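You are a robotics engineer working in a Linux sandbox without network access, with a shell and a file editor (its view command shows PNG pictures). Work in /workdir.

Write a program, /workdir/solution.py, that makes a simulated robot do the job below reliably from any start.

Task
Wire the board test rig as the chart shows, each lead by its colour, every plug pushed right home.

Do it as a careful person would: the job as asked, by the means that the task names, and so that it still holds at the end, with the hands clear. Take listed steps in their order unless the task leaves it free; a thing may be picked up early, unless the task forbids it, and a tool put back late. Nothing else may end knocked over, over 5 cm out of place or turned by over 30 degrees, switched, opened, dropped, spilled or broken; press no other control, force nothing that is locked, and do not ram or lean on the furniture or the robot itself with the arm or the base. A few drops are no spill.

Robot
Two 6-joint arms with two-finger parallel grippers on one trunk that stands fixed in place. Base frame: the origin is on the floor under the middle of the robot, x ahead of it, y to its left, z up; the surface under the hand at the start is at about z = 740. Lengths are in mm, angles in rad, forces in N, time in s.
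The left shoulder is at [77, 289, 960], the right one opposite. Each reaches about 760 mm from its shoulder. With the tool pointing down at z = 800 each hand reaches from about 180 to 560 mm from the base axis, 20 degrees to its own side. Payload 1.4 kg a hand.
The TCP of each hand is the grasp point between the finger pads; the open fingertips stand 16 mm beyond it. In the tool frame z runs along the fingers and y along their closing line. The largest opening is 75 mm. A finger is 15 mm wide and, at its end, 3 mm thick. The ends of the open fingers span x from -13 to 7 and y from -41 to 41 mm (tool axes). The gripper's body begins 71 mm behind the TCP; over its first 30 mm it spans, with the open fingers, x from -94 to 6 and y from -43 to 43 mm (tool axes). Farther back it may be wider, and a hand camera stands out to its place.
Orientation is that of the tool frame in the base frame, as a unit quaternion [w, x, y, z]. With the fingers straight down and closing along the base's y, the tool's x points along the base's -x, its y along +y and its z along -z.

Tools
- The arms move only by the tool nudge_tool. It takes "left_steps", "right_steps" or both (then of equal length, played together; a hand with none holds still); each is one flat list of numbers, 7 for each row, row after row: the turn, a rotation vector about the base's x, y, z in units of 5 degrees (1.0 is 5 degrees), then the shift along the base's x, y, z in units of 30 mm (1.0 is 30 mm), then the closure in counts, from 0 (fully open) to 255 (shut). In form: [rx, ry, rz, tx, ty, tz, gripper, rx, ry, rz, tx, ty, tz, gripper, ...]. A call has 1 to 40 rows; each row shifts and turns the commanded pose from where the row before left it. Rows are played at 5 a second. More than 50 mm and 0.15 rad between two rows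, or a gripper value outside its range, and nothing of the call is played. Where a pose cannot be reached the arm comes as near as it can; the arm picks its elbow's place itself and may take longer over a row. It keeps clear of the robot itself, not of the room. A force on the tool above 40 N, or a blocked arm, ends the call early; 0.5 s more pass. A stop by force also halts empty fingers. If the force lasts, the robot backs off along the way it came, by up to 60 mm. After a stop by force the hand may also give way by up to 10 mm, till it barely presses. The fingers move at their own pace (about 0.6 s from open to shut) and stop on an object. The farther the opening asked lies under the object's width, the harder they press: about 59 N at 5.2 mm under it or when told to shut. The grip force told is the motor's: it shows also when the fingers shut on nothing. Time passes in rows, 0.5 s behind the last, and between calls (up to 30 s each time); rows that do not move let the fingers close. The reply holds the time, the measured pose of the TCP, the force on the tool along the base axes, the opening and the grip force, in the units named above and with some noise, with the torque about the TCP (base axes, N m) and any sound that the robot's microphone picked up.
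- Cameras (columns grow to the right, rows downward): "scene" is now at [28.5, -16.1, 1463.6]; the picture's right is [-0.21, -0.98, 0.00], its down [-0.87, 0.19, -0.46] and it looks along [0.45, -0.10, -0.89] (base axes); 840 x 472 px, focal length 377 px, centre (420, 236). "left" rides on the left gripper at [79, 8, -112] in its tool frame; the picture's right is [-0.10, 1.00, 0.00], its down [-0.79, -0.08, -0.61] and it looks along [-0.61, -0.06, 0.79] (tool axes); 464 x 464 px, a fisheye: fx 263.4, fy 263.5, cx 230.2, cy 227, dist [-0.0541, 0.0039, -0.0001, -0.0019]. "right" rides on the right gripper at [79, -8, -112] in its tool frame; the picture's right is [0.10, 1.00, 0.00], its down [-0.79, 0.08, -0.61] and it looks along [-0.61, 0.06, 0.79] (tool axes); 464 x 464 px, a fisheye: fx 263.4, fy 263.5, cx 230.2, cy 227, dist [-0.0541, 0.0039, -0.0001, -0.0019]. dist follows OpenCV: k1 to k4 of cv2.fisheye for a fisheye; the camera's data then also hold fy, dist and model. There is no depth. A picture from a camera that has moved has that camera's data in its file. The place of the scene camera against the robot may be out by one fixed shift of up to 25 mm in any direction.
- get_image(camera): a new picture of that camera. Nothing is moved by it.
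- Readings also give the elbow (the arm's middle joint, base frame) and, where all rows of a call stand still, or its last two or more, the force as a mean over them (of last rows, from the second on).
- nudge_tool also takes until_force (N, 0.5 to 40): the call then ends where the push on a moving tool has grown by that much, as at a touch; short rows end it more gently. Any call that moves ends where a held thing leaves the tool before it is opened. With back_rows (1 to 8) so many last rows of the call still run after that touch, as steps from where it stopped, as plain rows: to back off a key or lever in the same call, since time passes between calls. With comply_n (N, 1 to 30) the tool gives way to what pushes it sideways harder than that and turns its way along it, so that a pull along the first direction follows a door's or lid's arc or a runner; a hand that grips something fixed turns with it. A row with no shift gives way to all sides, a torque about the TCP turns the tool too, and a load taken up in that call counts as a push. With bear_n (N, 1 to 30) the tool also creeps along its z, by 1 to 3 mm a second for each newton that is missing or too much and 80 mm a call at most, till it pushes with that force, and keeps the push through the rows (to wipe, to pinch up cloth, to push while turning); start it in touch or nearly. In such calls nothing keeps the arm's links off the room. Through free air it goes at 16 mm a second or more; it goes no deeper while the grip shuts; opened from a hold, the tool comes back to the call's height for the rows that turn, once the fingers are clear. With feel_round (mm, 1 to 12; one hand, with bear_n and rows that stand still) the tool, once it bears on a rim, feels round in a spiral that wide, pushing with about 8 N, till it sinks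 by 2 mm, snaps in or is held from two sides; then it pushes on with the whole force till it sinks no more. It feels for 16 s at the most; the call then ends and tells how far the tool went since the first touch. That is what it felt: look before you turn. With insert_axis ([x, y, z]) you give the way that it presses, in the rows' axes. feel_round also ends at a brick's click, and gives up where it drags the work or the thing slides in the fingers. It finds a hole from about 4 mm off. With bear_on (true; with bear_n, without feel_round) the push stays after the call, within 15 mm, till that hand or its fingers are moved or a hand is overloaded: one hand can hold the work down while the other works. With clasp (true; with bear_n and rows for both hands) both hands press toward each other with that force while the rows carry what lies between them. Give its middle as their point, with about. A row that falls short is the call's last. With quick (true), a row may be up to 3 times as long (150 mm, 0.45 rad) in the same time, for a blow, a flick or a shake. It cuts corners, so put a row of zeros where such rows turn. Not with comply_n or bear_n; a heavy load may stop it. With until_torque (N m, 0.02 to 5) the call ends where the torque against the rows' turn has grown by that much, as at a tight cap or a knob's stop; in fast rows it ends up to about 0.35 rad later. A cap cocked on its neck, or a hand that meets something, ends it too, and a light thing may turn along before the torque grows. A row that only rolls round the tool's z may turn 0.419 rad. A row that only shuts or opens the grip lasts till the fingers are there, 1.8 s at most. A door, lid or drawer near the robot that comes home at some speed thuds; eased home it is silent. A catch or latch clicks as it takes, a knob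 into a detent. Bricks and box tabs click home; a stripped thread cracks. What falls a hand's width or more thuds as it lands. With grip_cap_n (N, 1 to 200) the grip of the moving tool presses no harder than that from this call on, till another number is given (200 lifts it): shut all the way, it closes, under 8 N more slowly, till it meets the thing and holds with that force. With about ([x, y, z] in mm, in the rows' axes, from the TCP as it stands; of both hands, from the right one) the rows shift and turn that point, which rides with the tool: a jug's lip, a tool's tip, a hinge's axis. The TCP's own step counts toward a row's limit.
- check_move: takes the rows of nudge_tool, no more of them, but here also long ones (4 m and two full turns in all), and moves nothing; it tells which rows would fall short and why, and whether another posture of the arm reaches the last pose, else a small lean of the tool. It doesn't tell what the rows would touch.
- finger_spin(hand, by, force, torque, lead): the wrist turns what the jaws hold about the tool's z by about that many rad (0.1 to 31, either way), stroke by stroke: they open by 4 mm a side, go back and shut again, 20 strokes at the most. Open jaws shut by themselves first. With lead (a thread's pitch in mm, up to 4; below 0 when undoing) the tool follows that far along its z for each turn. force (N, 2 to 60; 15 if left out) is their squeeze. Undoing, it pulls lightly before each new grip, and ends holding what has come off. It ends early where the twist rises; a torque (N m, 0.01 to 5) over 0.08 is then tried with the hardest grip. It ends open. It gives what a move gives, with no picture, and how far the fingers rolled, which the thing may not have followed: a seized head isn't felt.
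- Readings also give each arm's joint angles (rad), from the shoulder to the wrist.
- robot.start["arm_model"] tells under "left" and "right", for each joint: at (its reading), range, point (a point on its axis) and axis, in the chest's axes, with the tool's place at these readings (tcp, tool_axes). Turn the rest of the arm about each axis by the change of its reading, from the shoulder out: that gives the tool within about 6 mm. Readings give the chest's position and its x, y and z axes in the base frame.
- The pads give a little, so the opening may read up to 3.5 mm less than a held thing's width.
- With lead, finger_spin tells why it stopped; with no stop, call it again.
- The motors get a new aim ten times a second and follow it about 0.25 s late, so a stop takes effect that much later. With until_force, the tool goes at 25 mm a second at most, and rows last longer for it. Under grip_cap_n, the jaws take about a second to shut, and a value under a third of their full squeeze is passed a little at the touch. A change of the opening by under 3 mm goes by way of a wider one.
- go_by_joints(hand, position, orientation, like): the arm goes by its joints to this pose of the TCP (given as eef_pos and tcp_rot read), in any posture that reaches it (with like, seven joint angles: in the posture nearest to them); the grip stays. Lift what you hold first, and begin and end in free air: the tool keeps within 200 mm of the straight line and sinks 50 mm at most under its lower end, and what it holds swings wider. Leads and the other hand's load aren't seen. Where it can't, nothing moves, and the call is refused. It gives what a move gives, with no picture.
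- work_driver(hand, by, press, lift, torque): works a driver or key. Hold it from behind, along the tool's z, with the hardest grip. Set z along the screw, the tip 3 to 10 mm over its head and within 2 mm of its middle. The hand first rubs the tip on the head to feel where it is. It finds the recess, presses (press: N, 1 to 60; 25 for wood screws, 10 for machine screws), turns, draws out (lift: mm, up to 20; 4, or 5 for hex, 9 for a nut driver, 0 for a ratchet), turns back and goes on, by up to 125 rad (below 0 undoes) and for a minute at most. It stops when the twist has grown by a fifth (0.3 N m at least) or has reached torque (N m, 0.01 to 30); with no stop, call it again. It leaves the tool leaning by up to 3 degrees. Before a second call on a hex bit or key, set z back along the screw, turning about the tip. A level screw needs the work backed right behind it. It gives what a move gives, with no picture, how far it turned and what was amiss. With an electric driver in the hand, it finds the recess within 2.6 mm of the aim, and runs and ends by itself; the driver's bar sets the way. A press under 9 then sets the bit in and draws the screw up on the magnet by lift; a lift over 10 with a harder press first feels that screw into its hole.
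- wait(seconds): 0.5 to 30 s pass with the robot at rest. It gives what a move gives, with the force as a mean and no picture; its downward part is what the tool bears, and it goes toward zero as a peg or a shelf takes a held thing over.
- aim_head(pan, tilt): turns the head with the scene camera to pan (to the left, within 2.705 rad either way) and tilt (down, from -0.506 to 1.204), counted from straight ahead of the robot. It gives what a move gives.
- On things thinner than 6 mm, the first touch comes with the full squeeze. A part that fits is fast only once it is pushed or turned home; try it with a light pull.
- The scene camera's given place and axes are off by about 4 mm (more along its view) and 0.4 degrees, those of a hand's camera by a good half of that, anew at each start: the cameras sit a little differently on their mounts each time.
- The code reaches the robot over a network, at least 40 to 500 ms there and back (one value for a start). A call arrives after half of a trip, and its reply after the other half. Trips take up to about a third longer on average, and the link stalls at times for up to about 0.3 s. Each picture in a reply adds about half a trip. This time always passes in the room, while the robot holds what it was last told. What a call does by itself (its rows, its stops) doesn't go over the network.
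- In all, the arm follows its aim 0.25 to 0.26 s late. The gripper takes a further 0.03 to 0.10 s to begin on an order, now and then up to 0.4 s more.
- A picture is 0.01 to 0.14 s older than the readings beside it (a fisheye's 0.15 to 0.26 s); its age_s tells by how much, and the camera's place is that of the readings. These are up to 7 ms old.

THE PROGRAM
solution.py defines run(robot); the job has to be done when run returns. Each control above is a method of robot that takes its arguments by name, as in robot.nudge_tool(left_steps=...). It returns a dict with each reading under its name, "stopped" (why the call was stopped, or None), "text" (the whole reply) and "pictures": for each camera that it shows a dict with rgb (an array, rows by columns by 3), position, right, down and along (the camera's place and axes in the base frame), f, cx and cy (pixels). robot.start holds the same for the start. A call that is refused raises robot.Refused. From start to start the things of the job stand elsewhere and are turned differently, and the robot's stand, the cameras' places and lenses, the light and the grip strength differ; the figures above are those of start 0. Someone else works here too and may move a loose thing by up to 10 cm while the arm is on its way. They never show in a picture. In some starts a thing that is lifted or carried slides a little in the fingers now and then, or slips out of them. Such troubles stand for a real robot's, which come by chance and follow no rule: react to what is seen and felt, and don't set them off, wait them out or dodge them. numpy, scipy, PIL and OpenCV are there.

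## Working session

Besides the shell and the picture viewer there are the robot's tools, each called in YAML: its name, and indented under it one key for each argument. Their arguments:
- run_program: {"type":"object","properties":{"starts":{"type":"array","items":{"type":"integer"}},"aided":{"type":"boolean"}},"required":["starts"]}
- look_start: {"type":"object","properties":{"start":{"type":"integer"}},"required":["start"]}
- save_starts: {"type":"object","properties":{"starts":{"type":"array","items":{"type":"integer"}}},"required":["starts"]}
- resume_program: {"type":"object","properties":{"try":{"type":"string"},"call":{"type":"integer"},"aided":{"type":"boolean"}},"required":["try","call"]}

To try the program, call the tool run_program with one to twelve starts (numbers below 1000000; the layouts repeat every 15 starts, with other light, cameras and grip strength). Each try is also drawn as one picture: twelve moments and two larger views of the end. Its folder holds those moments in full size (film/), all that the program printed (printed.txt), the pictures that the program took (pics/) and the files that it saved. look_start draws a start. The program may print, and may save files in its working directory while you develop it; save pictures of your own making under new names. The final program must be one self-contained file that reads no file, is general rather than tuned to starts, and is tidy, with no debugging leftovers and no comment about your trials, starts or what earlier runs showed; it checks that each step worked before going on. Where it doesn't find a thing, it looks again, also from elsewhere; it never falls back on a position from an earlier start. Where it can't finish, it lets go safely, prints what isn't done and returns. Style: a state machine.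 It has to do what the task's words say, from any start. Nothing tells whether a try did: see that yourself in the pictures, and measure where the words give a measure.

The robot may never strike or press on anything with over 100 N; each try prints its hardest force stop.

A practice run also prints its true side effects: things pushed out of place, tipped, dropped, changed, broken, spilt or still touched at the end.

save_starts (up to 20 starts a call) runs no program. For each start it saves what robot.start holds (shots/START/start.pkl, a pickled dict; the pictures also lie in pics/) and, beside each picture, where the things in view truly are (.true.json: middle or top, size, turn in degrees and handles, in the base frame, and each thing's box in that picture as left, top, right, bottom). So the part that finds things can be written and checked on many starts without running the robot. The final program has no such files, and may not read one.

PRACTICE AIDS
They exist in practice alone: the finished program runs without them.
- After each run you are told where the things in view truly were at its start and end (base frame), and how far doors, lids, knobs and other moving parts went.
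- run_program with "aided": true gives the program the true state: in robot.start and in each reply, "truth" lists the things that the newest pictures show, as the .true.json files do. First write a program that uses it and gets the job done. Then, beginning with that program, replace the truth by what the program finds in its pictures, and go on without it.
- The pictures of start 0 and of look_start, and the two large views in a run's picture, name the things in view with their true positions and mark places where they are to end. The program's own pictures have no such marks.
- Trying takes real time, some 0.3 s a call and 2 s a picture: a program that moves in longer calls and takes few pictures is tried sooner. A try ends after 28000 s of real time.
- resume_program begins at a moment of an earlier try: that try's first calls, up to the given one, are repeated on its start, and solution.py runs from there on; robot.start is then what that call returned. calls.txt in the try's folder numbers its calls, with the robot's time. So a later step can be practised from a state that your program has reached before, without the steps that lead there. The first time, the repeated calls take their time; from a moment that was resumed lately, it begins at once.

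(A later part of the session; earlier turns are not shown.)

run_program:
  starts: [268,269,270,271,272,273,274]

```text
start 268: the program ran to its end; ended at 401 s after 356 calls; force stops 0; side effects: none; picture: runs/043_start268/film.png
truly, at the start (base frame, mm): red lead middle [309.0, 114.0, 743.0]; red plug middle [392.0, 157.0, 746.0], turned -80.0 degrees; red plug middle [402.0, 102.0, 746.0], turned -80.0 degrees; black lead middle [295.0, -2.0, 743.0]; black plug middle [385.0, 21.0, 746.0], turned -93.0 degrees; black plug middle [383.0, -35.0, 746.0], turned -93.0 degrees; blue lead middle [368.0, -141.0, 742.0]; blue plug middle [443.0, -84.0, 744.0], turned -70.0 degrees; blue plug middle [460.0, -137.0, 744.0], turned -70.0 degrees; yellow lead middle [323.0, -298.0, 743.0]; yellow plug middle [403.0, -245.0, 745.0], turned -73.0 degrees; yellow plug middle [419.0, -299.0, 745.0], turned -73.0 degrees; orange back cover middle [416.0, -550.0, 768.0], turned -90.0 degrees; rugged phone middle [435.0, -550.0, 759.0], turned -90.0 degrees
truly, at the end (base frame, mm): red lead middle [413.0, 164.0, 760.0]; red plug middle [501.0, 200.0, 770.0], turned -90.0 degrees; red plug middle [501.0, 125.0, 771.0], turned -92.0 degrees; black lead middle [425.0, -20.0, 763.0]; black plug middle [501.0, 74.0, 771.0], turned -88.0 degrees; black plug middle [500.0, -112.0, 771.0], turned -90.0 degrees; blue lead middle [415.0, -101.0, 757.0]; blue plug middle [500.0, -44.0, 770.0], turned -89.0 degrees; blue plug middle [499.0, -158.0, 770.0], turned -90.0 degrees; yellow lead middle [413.0, -292.0, 758.0]; yellow plug middle [503.0, -250.0, 770.0], turned -90.0 degrees; yellow plug middle [503.0, -335.0, 770.0], turned -90.0 degrees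; orange back cover middle [416.0, -550.0, 768.0], turned -90.0 degrees; rugged phone middle [435.0, -550.0, 759.0], turned -90.0 degrees; burnt port board middle [365.0, -690.0, 756.0], turned -90.0 degrees; board rest middle [365.0, -690.0, 746.0], turned -90.0 degrees
All leads are plugged in and home.

start 269: the program ran to its end; ended at 583 s after 393 calls; force stops 0; side effects: none; picture: runs/043_start269/film.png
truly, at the start (base frame, mm): red lead middle [371.0, 209.0, 743.0]; red plug middle [464.0, 220.0, 746.0], turned -101.0 degrees; red plug middle [454.0, 165.0, 746.0], turned -101.0 degrees; black lead middle [291.0, 11.0, 743.0]; black plug middle [364.0, 70.0, 746.0], turned -68.0 degrees; black plug middle [385.0, 18.0, 746.0], turned -68.0 degrees; blue lead middle [369.0, -184.0, 742.0]; blue plug middle [438.0, -122.0, 744.0], turned -68.0 degrees; blue plug middle [462.0, -174.0, 744.0], turned -65.0 degrees; yellow lead middle [311.0, -208.0, 745.0]; yellow plug middle [405.0, -185.0, 746.0], turned -90.0 degrees; yellow plug middle [399.0, -237.0, 745.0], turned -89.0 degrees; orange back cover middle [416.0, -500.0, 768.0], turned -90.0 degrees; rugged phone middle [435.0, -500.0, 759.0], turned -90.0 degrees
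truly, at the end (base frame, mm): red lead middle [413.0, 213.0, 759.0]; red plug middle [501.0, 250.0, 770.0], turned -90.0 degrees; red plug middle [501.0, 175.0, 771.0], turned -91.0 degrees; black lead middle [424.0, 30.0, 764.0]; black plug middle [500.0, 124.0, 771.0], turned -88.0 degrees; black plug middle [500.0, -62.0, 770.0], turned -91.0 degrees; blue lead middle [415.0, -50.0, 758.0]; blue plug middle [500.0, 6.0, 770.0], turned -89.0 degrees; blue plug middle [499.0, -108.0, 770.0], turned -91.0 degrees; yellow lead middle [413.0, -243.0, 758.0]; yellow plug middle [503.0, -200.0, 770.0], turned -89.0 degrees; yellow plug middle [503.0, -285.0, 770.0], turned -90.0 degrees; orange back cover middle [416.0, -500.0, 768.0], turned -90.0 degrees; rugged phone middle [435.0, -500.0, 759.0], turned -90.0 degrees; burnt port board middle [365.0, -640.0, 756.0], turned -90.0 degrees; board rest middle [365.0, -640.0, 746.0], turned -90.0 degrees
All leads are plugged in and home.

start 270: the program ran to its end; ended at 417 s after 368 calls; force stops 0; side effects: none; picture: runs/043_start270/film.png
truly, at the start (base frame, mm): red lead middle [344.0, 137.0, 743.0]; red plug middle [414.0, 200.0, 746.0], turned -66.0 degrees; red plug middle [437.0, 149.0, 746.0], turned -66.0 degrees; black lead middle [245.0, 6.0, 742.0]; black plug middle [338.0, 2.0, 746.0], turned -109.0 degrees; black plug middle [319.0, -51.0, 746.0], turned -110.0 degrees; blue lead middle [365.0, -48.0, 743.0]; blue plug middle [448.0, -12.0, 744.0], turned -77.0 degrees; blue plug middle [460.0, -67.0, 744.0], turned -77.0 degrees; yellow lead middle [384.0, -278.0, 743.0]; yellow plug middle [476.0, -255.0, 745.0], turned -93.0 degrees; yellow plug middle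 [473.0, -311.0, 745.0], turned -93.0 degrees; orange back cover middle [416.0, -500.0, 768.0], turned -90.0 degrees; rugged phone middle [435.0, -500.0, 759.0], turned -90.0 degrees
truly, at the end (base frame, mm): red lead middle [413.0, 213.0, 758.0]; red plug middle [501.0, 250.0, 770.0], turned -91.0 degrees; red plug middle [501.0, 175.0, 770.0], turned -90.0 degrees; black lead middle [425.0, 30.0, 763.0]; black plug middle [501.0, 124.0, 771.0], turned -88.0 degrees; black plug middle [501.0, -62.0, 770.0], turned -91.0 degrees; blue lead middle [416.0, -43.0, 758.0]; blue plug middle [500.0, 7.0, 770.0], turned -90.0 degrees; blue plug middle [499.0, -108.0, 770.0], turned -91.0 degrees; yellow lead middle [413.0, -242.0, 758.0]; yellow plug middle [503.0, -200.0, 770.0], turned -90.0 degrees; yellow plug middle [503.0, -285.0, 770.0], turned -90.0 degrees; orange back cover middle [416.0, -500.0, 768.0], turned -90.0 degrees; rugged phone middle [435.0, -500.0, 759.0], turned -90.0 degrees; burnt port board middle [365.0, -640.0, 756.0], turned -90.0 degrees; board rest middle [365.0, -640.0, 746.0], turned -90.0 degrees
All leads are plugged in and home.

start 271: the program ran to its end; ended at 379 s after 344 calls; force stops 0; side effects: none; picture: runs/043_start271/film.png
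truly, at the start (base frame, mm): red lead middle [295.0, 143.0, 743.0]; red plug middle [389.0, 145.0, 746.0], turned -106.0 degrees; red plug middle [373.0, 91.0, 746.0], turned -106.0 degrees; black lead middle [324.0, -20.0, 743.0]; black plug middle [404.0, 28.0, 746.0], turned -76.0 degrees; black plug middle [418.0, -26.0, 746.0], turned -76.0 degrees; blue lead middle [325.0, -112.0, 742.0]; blue plug middle [417.0, -94.0, 744.0], turned -97.0 degrees; blue plug middle [409.0, -149.0, 744.0], turned -97.0 degrees; yellow lead middle [355.0, -274.0, 743.0]; yellow plug middle [447.0, -248.0, 745.0], turned -91.0 degrees; yellow plug middle [446.0, -304.0, 745.0], turned -91.0 degrees
truly, at the end (base frame, mm): red lead middle [413.0, 163.0, 758.0]; red plug middle [501.0, 200.0, 770.0], turned -90.0 degrees; red plug middle [501.0, 125.0, 771.0], turned -91.0 degrees; black lead middle [425.0, -19.0, 763.0]; black plug middle [501.0, 75.0, 771.0], turned -90.0 degrees; black plug middle [500.0, -112.0, 771.0], turned -91.0 degrees; blue lead middle [415.0, -99.0, 757.0]; blue plug middle [500.0, -44.0, 770.0], turned -89.0 degrees; blue plug middle [499.0, -157.0, 770.0], turned -92.0 degrees; yellow lead middle [414.0, -292.0, 758.0]; yellow plug middle [503.0, -250.0, 770.0], turned -90.0 degrees; yellow plug middle [503.0, -335.0, 770.0], turned -91.0 degrees; orange back cover middle [416.0, -550.0, 768.0], turned -90.0 degrees; rugged phone middle [435.0, -550.0, 759.0], turned -90.0 degrees; burnt port board middle [365.0, -690.0, 756.0], turned -90.0 degrees; board rest middle [365.0, -690.0, 746.0], turned -90.0 degrees
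All leads are plugged in and home.

start 272: the program ran to its end; ended at 410 s after 362 calls; force stops 0; side effects: none; picture: runs/043_start272/film.png
truly, at the start (base frame, mm): red lead middle [314.0, 102.0, 743.0]; red plug middle [405.0, 121.0, 746.0], turned -96.0 degrees; red plug middle [400.0, 66.0, 746.0], turned -96.0 degrees; black lead middle [314.0, -30.0, 743.0]; black plug middle [392.0, 21.0, 746.0], turned -73.0 degrees; black plug middle [408.0, -32.0, 746.0], turned -73.0 degrees; blue lead middle [379.0, -148.0, 742.0]; blue plug middle [468.0, -120.0, 744.0], turned -90.0 degrees; blue plug middle [466.0, -176.0, 744.0], turned -90.0 degrees; yellow lead middle [317.0, -294.0, 743.0]; yellow plug middle [394.0, -237.0, 745.0], turned -71.0 degrees; yellow plug middle [412.0, -290.0, 745.0], turned -71.0 degrees; orange back cover middle [416.0, -550.0, 768.0], turned -90.0 degrees; rugged phone middle [435.0, -550.0, 759.0], turned -90.0 degrees
truly, at the end (base frame, mm): red lead middle [413.0, 163.0, 760.0]; red plug middle [501.0, 200.0, 770.0], turned -90.0 degrees; red plug middle [501.0, 125.0, 771.0], turned -90.0 degrees; black lead middle [425.0, -19.0, 763.0]; black plug middle [501.0, 75.0, 771.0], turned -89.0 degrees; black plug middle [500.0, -112.0, 771.0], turned -91.0 degrees; blue lead middle [415.0, -100.0, 757.0]; blue plug middle [500.0, -43.0, 770.0], turned -90.0 degrees; blue plug middle [499.0, -158.0, 770.0], turned -91.0 degrees; yellow lead middle [414.0, -292.0, 757.0]; yellow plug middle [503.0, -250.0, 770.0], turned -90.0 degrees; yellow plug middle [503.0, -335.0, 770.0], turned -90.0 degrees; orange back cover middle [416.0, -550.0, 768.0], turned -90.0 degrees; rugged phone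 middle [435.0, -550.0, 759.0], turned -90.0 degrees; burnt port board middle [365.0, -690.0, 756.0], turned -90.0 degrees; board rest middle [365.0, -690.0, 746.0], turned -90.0 degrees
All leads are plugged in and home.

start 273: the program ran to its end; ended at 412 s after 366 calls; force stops 0; side effects: none; picture: runs/043_start273/film.png
truly, at the start (base frame, mm): red lead middle [289.0, 172.0, 743.0]; red plug middle [382.0, 205.0, 746.0], turned -82.0 degrees; red plug middle [373.0, 148.0, 746.0], turned -88.0 degrees; black lead middle [317.0, 117.0, 744.0]; black plug middle [403.0, 84.0, 746.0], turned -127.0 degrees; black plug middle [374.0, 43.0, 746.0], turned -127.0 degrees; blue lead middle [285.0, -135.0, 742.0]; blue plug middle [359.0, -90.0, 744.0], turned -81.0 degrees; blue plug middle [382.0, -139.0, 744.0], turned -81.0 degrees; yellow lead middle [271.0, -183.0, 745.0]; yellow plug middle [363.0, -199.0, 746.0], turned -115.0 degrees; yellow plug middle [346.0, -241.0, 745.0], turned -113.0 degrees; orange back cover middle [366.0, -500.0, 768.0], turned -90.0 degrees; rugged phone middle [385.0, -500.0, 759.0], turned -90.0 degrees
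truly, at the end (base frame, mm): red lead middle [383.0, 175.0, 758.0]; red plug middle [451.0, 250.0, 770.0], turned -89.0 degrees; red plug middle [451.0, 174.0, 770.0], turned -89.0 degrees; black lead middle [377.0, 40.0, 763.0]; black plug middle [451.0, 125.0, 770.0], turned -90.0 degrees; black plug middle [450.0, -61.0, 770.0], turned -92.0 degrees; blue lead middle [365.0, -49.0, 757.0]; blue plug middle [450.0, 7.0, 770.0], turned -90.0 degrees; blue plug middle [449.0, -107.0, 770.0], turned -92.0 degrees; yellow lead middle [364.0, -242.0, 757.0]; yellow plug middle [453.0, -200.0, 770.0], turned -90.0 degrees; yellow plug middle [453.0, -285.0, 770.0], turned -90.0 degrees; orange back cover middle [366.0, -500.0, 768.0], turned -90.0 degrees; rugged phone middle [385.0, -500.0, 759.0], turned -90.0 degrees; burnt port board middle [315.0, -640.0, 756.0], turned -90.0 degrees; board rest middle [315.0, -640.0, 746.0], turned -90.0 degrees
All leads are plugged in and home.

start 274: the program ran to its end; ended at 470 s after 366 calls; force stops 0; side effects: none; picture: runs/043_start274/film.png
truly, at the start (base frame, mm): red lead middle [238.0, 123.0, 743.0]; red plug middle [332.0, 126.0, 746.0], turned -106.0 degrees; red plug middle [317.0, 72.0, 746.0], turned -106.0 degrees; black lead middle [313.0, 18.0, 743.0]; black plug middle [401.0, 48.0, 746.0], turned -88.0 degrees; black plug middle [403.0, -8.0, 746.0], turned -88.0 degrees; blue lead middle [250.0, -99.0, 742.0]; blue plug middle [342.0, -81.0, 744.0], turned -97.0 degrees; blue plug middle [334.0, -136.0, 744.0], turned -97.0 degrees; yellow lead middle [305.0, -170.0, 743.0]; yellow plug middle [400.0, -166.0, 745.0], turned -105.0 degrees; yellow plug middle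 [386.0, -220.0, 745.0], turned -105.0 degrees; orange back cover middle [366.0, -550.0, 768.0], turned -90.0 degrees; rugged phone middle [385.0, -550.0, 759.0], turned -90.0 degrees
truly, at the end (base frame, mm): red lead middle [363.0, 163.0, 760.0]; red plug middle [451.0, 200.0, 770.0], turned -90.0 degrees; red plug middle [450.0, 125.0, 771.0], turned -91.0 degrees; black lead middle [375.0, -19.0, 763.0]; black plug middle [451.0, 75.0, 771.0], turned -90.0 degrees; black plug middle [450.0, -112.0, 771.0], turned -90.0 degrees; blue lead middle [365.0, -100.0, 758.0]; blue plug middle [450.0, -43.0, 770.0], turned -90.0 degrees; blue plug middle [449.0, -158.0, 770.0], turned -91.0 degrees; yellow lead middle [364.0, -293.0, 757.0]; yellow plug middle [453.0, -250.0, 770.0], turned -90.0 degrees; yellow plug middle [453.0, -335.0, 770.0], turned -90.0 degrees; orange back cover middle [366.0, -550.0, 768.0], turned -90.0 degrees; rugged phone middle [385.0, -550.0, 759.0], turned -90.0 degrees; burnt port board middle [315.0, -690.0, 756.0], turned -90.0 degrees; board rest middle [315.0, -690.0, 746.0], turned -90.0 degrees
All leads are plugged in and home.
```

```bash
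cd /workdir; md5sum solution.py; ls runs | tail -5; for d in runs/042* runs/043*; do echo $d; ls $d | head -20; done | head -80
```

```text
e236270afbc7e1cfa3307e2f94d62a79  solution.py
043_start270
043_start271
043_start272
043_start273
043_start274
runs/042_start260
calls.txt
film
film.png
pics
printed.txt
solution.py
runs/042_start261
calls.txt
film
film.png
pics
printed.txt
solution.py
runs/042_start262
calls.txt
film
film.png
pics
printed.txt
solution.py
runs/042_start263
calls.txt
film
film.png
pics
printed.txt
solution.py
runs/042_start264
calls.txt
film
film.png
pics
printed.txt
solution.py
runs/042_start265
calls.txt
film
film.png
pics
printed.txt
solution.py
runs/042_start266
calls.txt
film
film.png
pics
printed.txt
solution.py
runs/042_start267
calls.txt
film
film.png
pics
printed.txt
solution.py
runs/043_start268
calls.txt
film
film.png
pics
printed.txt
solution.py
runs/043_start269
calls.txt
film
film.png
pics
printed.txt
solution.py
runs/043_start270
calls.txt
film
film.png
pics
printed.txt
solution.py
runs/043_start271
calls.txt
film
```

```bash
cd /workdir; for d in runs/042* runs/043*; do echo "$d calls=$(wc -l < $d/calls.txt) scene=$(ls $d/pics | grep -c 'scene.png') hand=$(ls $d/pics | grep -E -c '(left|right).png')  printed: $(cat $d/printed.txt | tr '\n' '|' | cut -c1-300)"; done; head -40 runs/042_start266/calls.txt
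```

```text
runs/042_start260 calls=341 scene=10 hand=103  printed: All leads are plugged in and home.|
runs/042_start261 calls=384 scene=10 hand=122  printed: All leads are plugged in and home.|
runs/042_start262 calls=509 scene=10 hand=130  printed: All leads are plugged in and home.|
runs/042_start263 calls=405 scene=10 hand=111  printed: All leads are plugged in and home.|
runs/042_start264 calls=379 scene=10 hand=120  printed: All leads are plugged in and home.|
runs/042_start265 calls=363 scene=10 hand=111  printed: All leads are plugged in and home.|
runs/042_start266 calls=461 scene=11 hand=154  printed: All leads are plugged in and home.|
runs/042_start267 calls=435 scene=11 hand=139  printed: All leads are plugged in and home.|
runs/043_start268 calls=356 scene=10 hand=110  printed: All leads are plugged in and home.|
runs/043_start269 calls=393 scene=10 hand=123  printed: All leads are plugged in and home.|
runs/043_start270 calls=368 scene=10 hand=112  printed: All leads are plugged in and home.|
runs/043_start271 calls=344 scene=10 hand=104  printed: All leads are plugged in and home.|
runs/043_start272 calls=362 scene=10 hand=110  printed: All leads are plugged in and home.|
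runs/043_start273 calls=366 scene=10 hand=112  printed: All leads are plugged in and home.|
runs/043_start274 calls=366 scene=10 hand=113  printed: All leads are plugged in and home.|
1 1.8 s nudge_tool
2 4.3 s nudge_tool
3 4.7 s get_image
4 6.8 s nudge_tool
5 7.2 s get_image
6 8.6 s check_move
7 9.0 s check_move
8 9.4 s check_move
9 11.9 s nudge_tool
10 12.4 s get_image
11 13.9 s nudge_tool
12 14.3 s check_move
13 15.6 s nudge_tool
14 16.0 s get_image
15 17.6 s nudge_tool
16 17.9 s check_move
17 19.5 s nudge_tool
18 19.9 s get_image
19 21.1 s check_move
20 21.5 s check_move
21 23.9 s nudge_tool
22 24.3 s get_image
23 27.8 s nudge_tool
24 28.2 s get_image
25 31.3 s nudge_tool
26 31.7 s get_image
27 33.3 s nudge_tool
28 33.7 s get_image
29 34.4 s check_move
30 36.2 s nudge_tool
31 36.6 s get_image
32 37.5 s check_move
33 37.9 s check_move
34 41.2 s nudge_tool
35 41.7 s get_image
36 44.9 s nudge_tool
37 45.4 s get_image
38 48.6 s nudge_tool
39 49.2 s get_image
40 54.9 s nudge_tool
```

```bash
cd /workdir; wc -l solution.py; cat solution.py | sed -n 1,260p
```

```text
1650 solution.py
"""Wire the board test rig as its chart shows.

Everything is planned in the rig's frame: x into the front panels, y to the left along them,
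z up from the bench, origin under the PHONE port.  Lengths are in mm, angles in rad.
The arms' readings are some degrees off, so each hand picture is registered to the panels,
and that gives the hand's true pose.
"""
from collections import Counter, namedtuple
from functools import cache
from itertools import islice, product

import cv2
import numpy as np
from scipy import ndimage
from scipy.linalg import block_diag
from scipy.spatial.transform import Rotation

BENCH_Z = 740.0
HANDS = ("left", "right")
X, Y, Z = np.eye(3)


# ---------------------------------------------------------------- poses and cameras

def turn(rotvec):
    return Rotation.from_rotvec(rotvec).as_matrix()


def unit(v):
    return v / (np.linalg.norm(v, axis=-1, keepdims=True) + 1e-12)


def variances(*spreads):
    return np.diag(np.square(spreads))


def wrap(angle):
    return (angle + np.pi) % (2 * np.pi) - np.pi


class Pose:
    """A rigid placement: the axes as the columns of R, the origin at p."""

    def __init__(self, R, p):
        self.R, self.p = np.asarray(R, float), np.asarray(p, float)

    def __matmul__(self, other):
        return Pose(self.R @ other.R, self.R @ other.p + self.p)

    def __call__(self, points):
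        return np.asarray(points, float) @ self.R.T + self.p

    def inv(self):
        return Pose(self.R.T, -self.R.T @ self.p)

    def moved(self, step):
        """Turned about its own origin by step[:3] and shifted by step[3:6], in the outer axes."""
        return Pose(turn(step[:3]) @ self.R, self.p + step[3:6])

    def shifted(self, shift):
        return Pose(self.R, self.p + shift)

    def step_to(self, other):
        return np.r_[Rotation.from_matrix(other.R @ self.R.T).as_rotvec(), other.p - self.p]


ORIGIN = Pose(np.eye(3), np.zeros(3))


class View:
    """A picture with its lens and its camera's pose."""

    def __init__(self, picture):
        self.rgb = np.asarray(picture["rgb"])[..., :3].astype(np.float32)
        self.smooth = cv2.GaussianBlur(self.rgb, (0, 0), 0.7)
        self.focal = np.array([picture["f"], picture.get("fy", picture["f"])])
        self.centre = np.array([picture["cx"], picture["cy"]])
        self.fisheye = picture.get("dist") if picture.get("model") == "fisheye" else None
        axes = np.array([picture[k] for k in ("right", "down", "along")]).T
        self.told = Pose(Rotation.from_matrix(axes).as_matrix(), picture["position"])
        self.pose = self.told
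        self.size = np.array(self.rgb.shape[1::-1])
        self.hidden = np.zeros(self.rgb.shape[:2], bool)

    def bend(self, angle):
        k, a = self.fisheye, np.minimum(angle * angle, 1.7)
        return 1 + a * (k[0] + a * (k[1] + a * (k[2] + a * k[3])))

    def project(self, points, pose=None):
        pose = pose or self.pose
        q = (np.asarray(points, float) - pose.p) @ pose.R
        if self.fisheye is None:
            return self.centre + self.focal * q[..., :2] / np.maximum(q[..., 2:], 1e-3)
        r = np.hypot(q[..., 0], q[..., 1]) + 1e-9
        angle = np.arctan2(r, q[..., 2])
        return self.centre + self.focal * q[..., :2] * (angle * self.bend(angle) / r)[..., None]

    def rays(self, pixels):
        flat = (np.asarray(pixels, float) - self.centre) / self.focal
        r = np.linalg.norm(flat, axis=-1, keepdims=True) + 1e-9
        angle = np.arctan(r) if self.fisheye is None else r
        for _ in range(0 if self.fisheye is None else 6):
            angle = r / self.bend(angle)
        return np.concatenate([flat * np.sin(angle) / r, np.cos(angle)], -1) @ self.pose.R.T

    def on_level(self, pixels, height):
        """Where the pixels' rays meet a level plane."""
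        rays = self.rays(pixels)
        return self.pose.p + rays * (height - self.pose.p[2]) / np.minimum(rays[..., 2:], -1e-3)

    def sample(self, image, pixels, mode=cv2.INTER_LINEAR):
        pixels = np.clip(pixels, -1e4, 1e4).astype(np.float32)
        if pixels.ndim == 2:
            return self.sample(image, pixels[:, None], mode)[:, 0]
        return cv2.remap(image, pixels[..., 0], pixels[..., 1], mode, borderMode=cv2.BORDER_REPLICATE)

    def sees(self, pixels):
        inside = ((pixels > 3) & (pixels < self.size - 4)).all(-1)
        at = np.clip(pixels, 0, self.size - 1).astype(int)
        return inside & ~self.hidden[at[..., 1], at[..., 0]]

    def cover(self, parts, margin, pose=None):
        """The pixels that the convex parts cover, widened by the margin."""
        pose = pose or self.pose
        mask = np.zeros(self.rgb.shape[:2], np.uint8)
        for part in parts:
            part = np.asarray(part, float)
            part = part[(part - pose.p) @ pose.R[:, 2] > 5]
            if len(part) > 2:
                outline = np.clip(self.project(part, pose), -5000, 5000).round().astype(np.int32)
                cv2.fillConvexPoly(mask, cv2.convexHull(outline), 1)
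        return cv2.dilate(mask, disc(margin)) > 0


def disc(radius):
    return cv2.getStructuringElement(cv2.MORPH_ELLIPSE, (2 * radius + 1, 2 * radius + 1))


def tones(rgb):
    """Brightness, redness and blueness on a log scale, so that shade changes only the first."""
    log = np.log(np.asarray(rgb, np.float32) + 15)
    return np.stack([0.6 * log.mean(-1), log[..., 0] - log[..., 1], log[..., 2] - log[..., 1]], -1)


def search_best(score, spread, rounds=8, tries=120):
    """Cross-entropy search for the step, of about the given spread, that scores highest."""
    rng = np.random.default_rng(0)
    spread = np.asarray(spread, float)
    mean, width = np.zeros(len(spread)), np.ones(len(spread))
    for _ in range(rounds):
        steps = mean + width * rng.standard_normal((tries, len(spread)))
        scores = np.array([score(s * spread) for s in steps]) - 0.004 * (steps ** 2).sum(1)
        best = steps[np.argsort(-scores)[:tries // 10]]
        mean, width = best.mean(0), 0.7 * best.std(0) + 0.3 * width
    return mean * spread


def find_edges(view, image, pixels, normals, steps, reach):
    """Along each normal, the offset and strength of the sharpest change of the image in the sense of the step."""
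    along = np.arange(-reach - 1, reach + 1.01, 0.5)
    lines = pixels[:, None] + along[:, None] * normals[:, None]
    aside = (normals[:, ::-1] * [-1, 1])[:, None]
    profile = sum(view.sample(image, lines + k * aside, cv2.INTER_CUBIC) for k in (-1, 0, 1)) / 3
    change = np.atleast_3d(profile[:, 2:] - profile[:, :-2])
    match = np.einsum("nsc,nc->ns", change, unit(steps))
    row, k = np.arange(len(pixels)), match[:, 1:-1].argmax(1) + 1
    before, peak, after = match[row, k - 1], match[row, k], match[row, k + 1]
    found = (peak >= np.maximum(before, after)) & (peak > 0.6 * np.linalg.norm(change[row, k], axis=1))
    return along[1:-1][k] + 0.25 * (before - after) / np.minimum(before - 2 * peak + after, -1e-6), peak * found


def outline(view, parts, pose, spacing=1.5):
    """Points on the outline of convex parts, in the parts' own frame, and the outward normals in the picture."""
    hulls = []
    for part in parts:
        pixels = view.project(pose(part)).astype(np.float32)
        order = cv2.convexHull(pixels, returnPoints=False)[:, 0]
        hulls.append((part[order], pixels[order]))
    points, normals = [], []
    for corners, pixels in hulls:
        corners, sides = np.vstack([corners, corners[:1]]), np.roll(pixels, -1, 0) - pixels
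        ends = np.r_[0, np.cumsum(np.linalg.norm(sides, axis=1))]
        for at in np.arange(spacing / 2, ends[-1], spacing):
            k = np.searchsorted(ends, at, "right") - 1
            share = (at - ends[k]) / (ends[k + 1] - ends[k])
            pixel = [float(v) for v in pixels[k] + share * sides[k]]
            if all(cv2.pointPolygonTest(other, pixel, True) < -1.5 for _, other in hulls if other is not pixels):
                points.append(corners[k] + share * (corners[k + 1] - corners[k]))
                normals.append(unit(sides[k])[::-1] * [1, -1])
    return np.array(points).reshape(-1, 3), np.array(normals).reshape(-1, 2)


Fit = namedtuple("Fit", "pose covariance share")


def fit_outline(view, image, parts, guess, covariance, wanted, start=None, reaches=(4, 3, 2, 2)):
    """The pose at which the parts' outline lies where the image falls off.  The covariance is that of the guess,
    in its own axes, and wanted picks the points of the outline that count."""
    prior = np.linalg.inv(block_diag(covariance, 0.6 ** 2))
    total = np.r_[ORIGIN.step_to(guess.inv() @ (start or guess)), 0]
    for reach in reaches:
        pose = guess @ ORIGIN.moved(total)
        points, normals = outline(view, parts, pose)
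        pixels = view.project(pose(points))
        keep = view.sees(pixels) & wanted(points)
        if keep.sum() < 12:
            return Fit(pose, covariance, 0.0)
        points, normals, pixels = points[keep], normals[keep], pixels[keep]
        offsets, strength = find_edges(view, image, pixels, normals, -np.ones((len(points), 1)), reach)
        nudged = [guess @ ORIGIN.moved(total[:6] + 1e-4 * e) for e in np.eye(6)]
        slopes = [((view.project(other(points)) - pixels) * normals).sum(1) / 1e-4 for other in nudged]
        slopes = np.stack(slopes + [np.ones(len(points))], 1)  # the last unknown: blur widens or thins the outline
        found, sigma = strength > 2, 0.2 + 0.05 * reach + 1.5 / np.maximum(strength, 1)
        step, total[6] = np.zeros(7), 0
        for k in range(10):
            misfit = (slopes @ step - offsets) / sigma
            weights = found / (sigma * (1 + (misfit / max(1.7, 1.5 * reach * 0.75 ** k)) ** 2)) ** 2 / 3
            information = slopes.T @ (weights[:, None] * slopes) + prior
            step = np.linalg.solve(information, slopes.T @ (weights * offsets) - prior @ total)
        total += step
    share = np.mean(found & (np.abs(slopes @ step - offsets) < 0.8))
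    return Fit(guess @ ORIGIN.moved(total), np.linalg.inv(information)[:6, :6], share)

# ---------------------------------------------------------------- the rig

Box = namedtuple("Box", "y width height depth colour")
Port = namedtuple("Port", "box y kind")

BOXES = {
    "supply": Box(271, 118.5, 84, 110, (175, 170, 155)),
    "meter": Box(143, 98.5, 74, 110, (25, 85, 135)),
    "programmer": Box(25, 98.5, 64, 100, (170, 55, 35)),
    "tester": Box(-138, 188.5, 64, 160, (42, 46, 43)),
    "speaker": Box(-292, 81, 84, 90, (95, 95, 92)),
}
ROW = Box(0, 660, 60, 90, None)  # takes in the dark gaps between the boxes
PORTS = {
    "supply 12 V": Port("supply", 299, "barrel"),
    "supply 4 V": Port("supply", 243, "barrel"),
    "meter IN": Port("meter", 168, "barrel"),
    "meter OUT": Port("meter", 118, "barrel"),
    "programmer PC": Port("programmer", 50, "usb-a"),
    "programmer PHONE": Port("programmer", 0, "usb-a"),
    "tester POWER": Port("tester", -69, "barrel"),
    "tester DATA": Port("tester", -115, "usb-c"),
    "tester MIC": Port("tester", -161, "jack"),
    "tester AUDIO": Port("tester", -207, "jack"),
    "speaker IN": Port("speaker", -292, "jack"),
}
HOLES = {"barrel": (6.3, 6.3), "jack": (4.3, 4.3), "usb-a": (12.8, 5.3), "usb-c": (9.2, 3.4)}
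DISPLAYS = {"supply": (86.3, 55.9, 79.9, (25, 30, 25)), "meter": (72, 55.9, 69.8, (100, 112, 75))}
PORT_Z, RING_RADIUS, FOOT = 30.0, 10.5, 2.0
RING_COLOUR, MAT_COLOUR = np.array([135., 135, 130]), np.array([90., 110, 80])


def box_corners(box):
    return np.array([(x, box.y + s * box.width / 2, z)
                     for x in (0, box.depth) for s in (-1, 1) for z in (0, box.height)])
```

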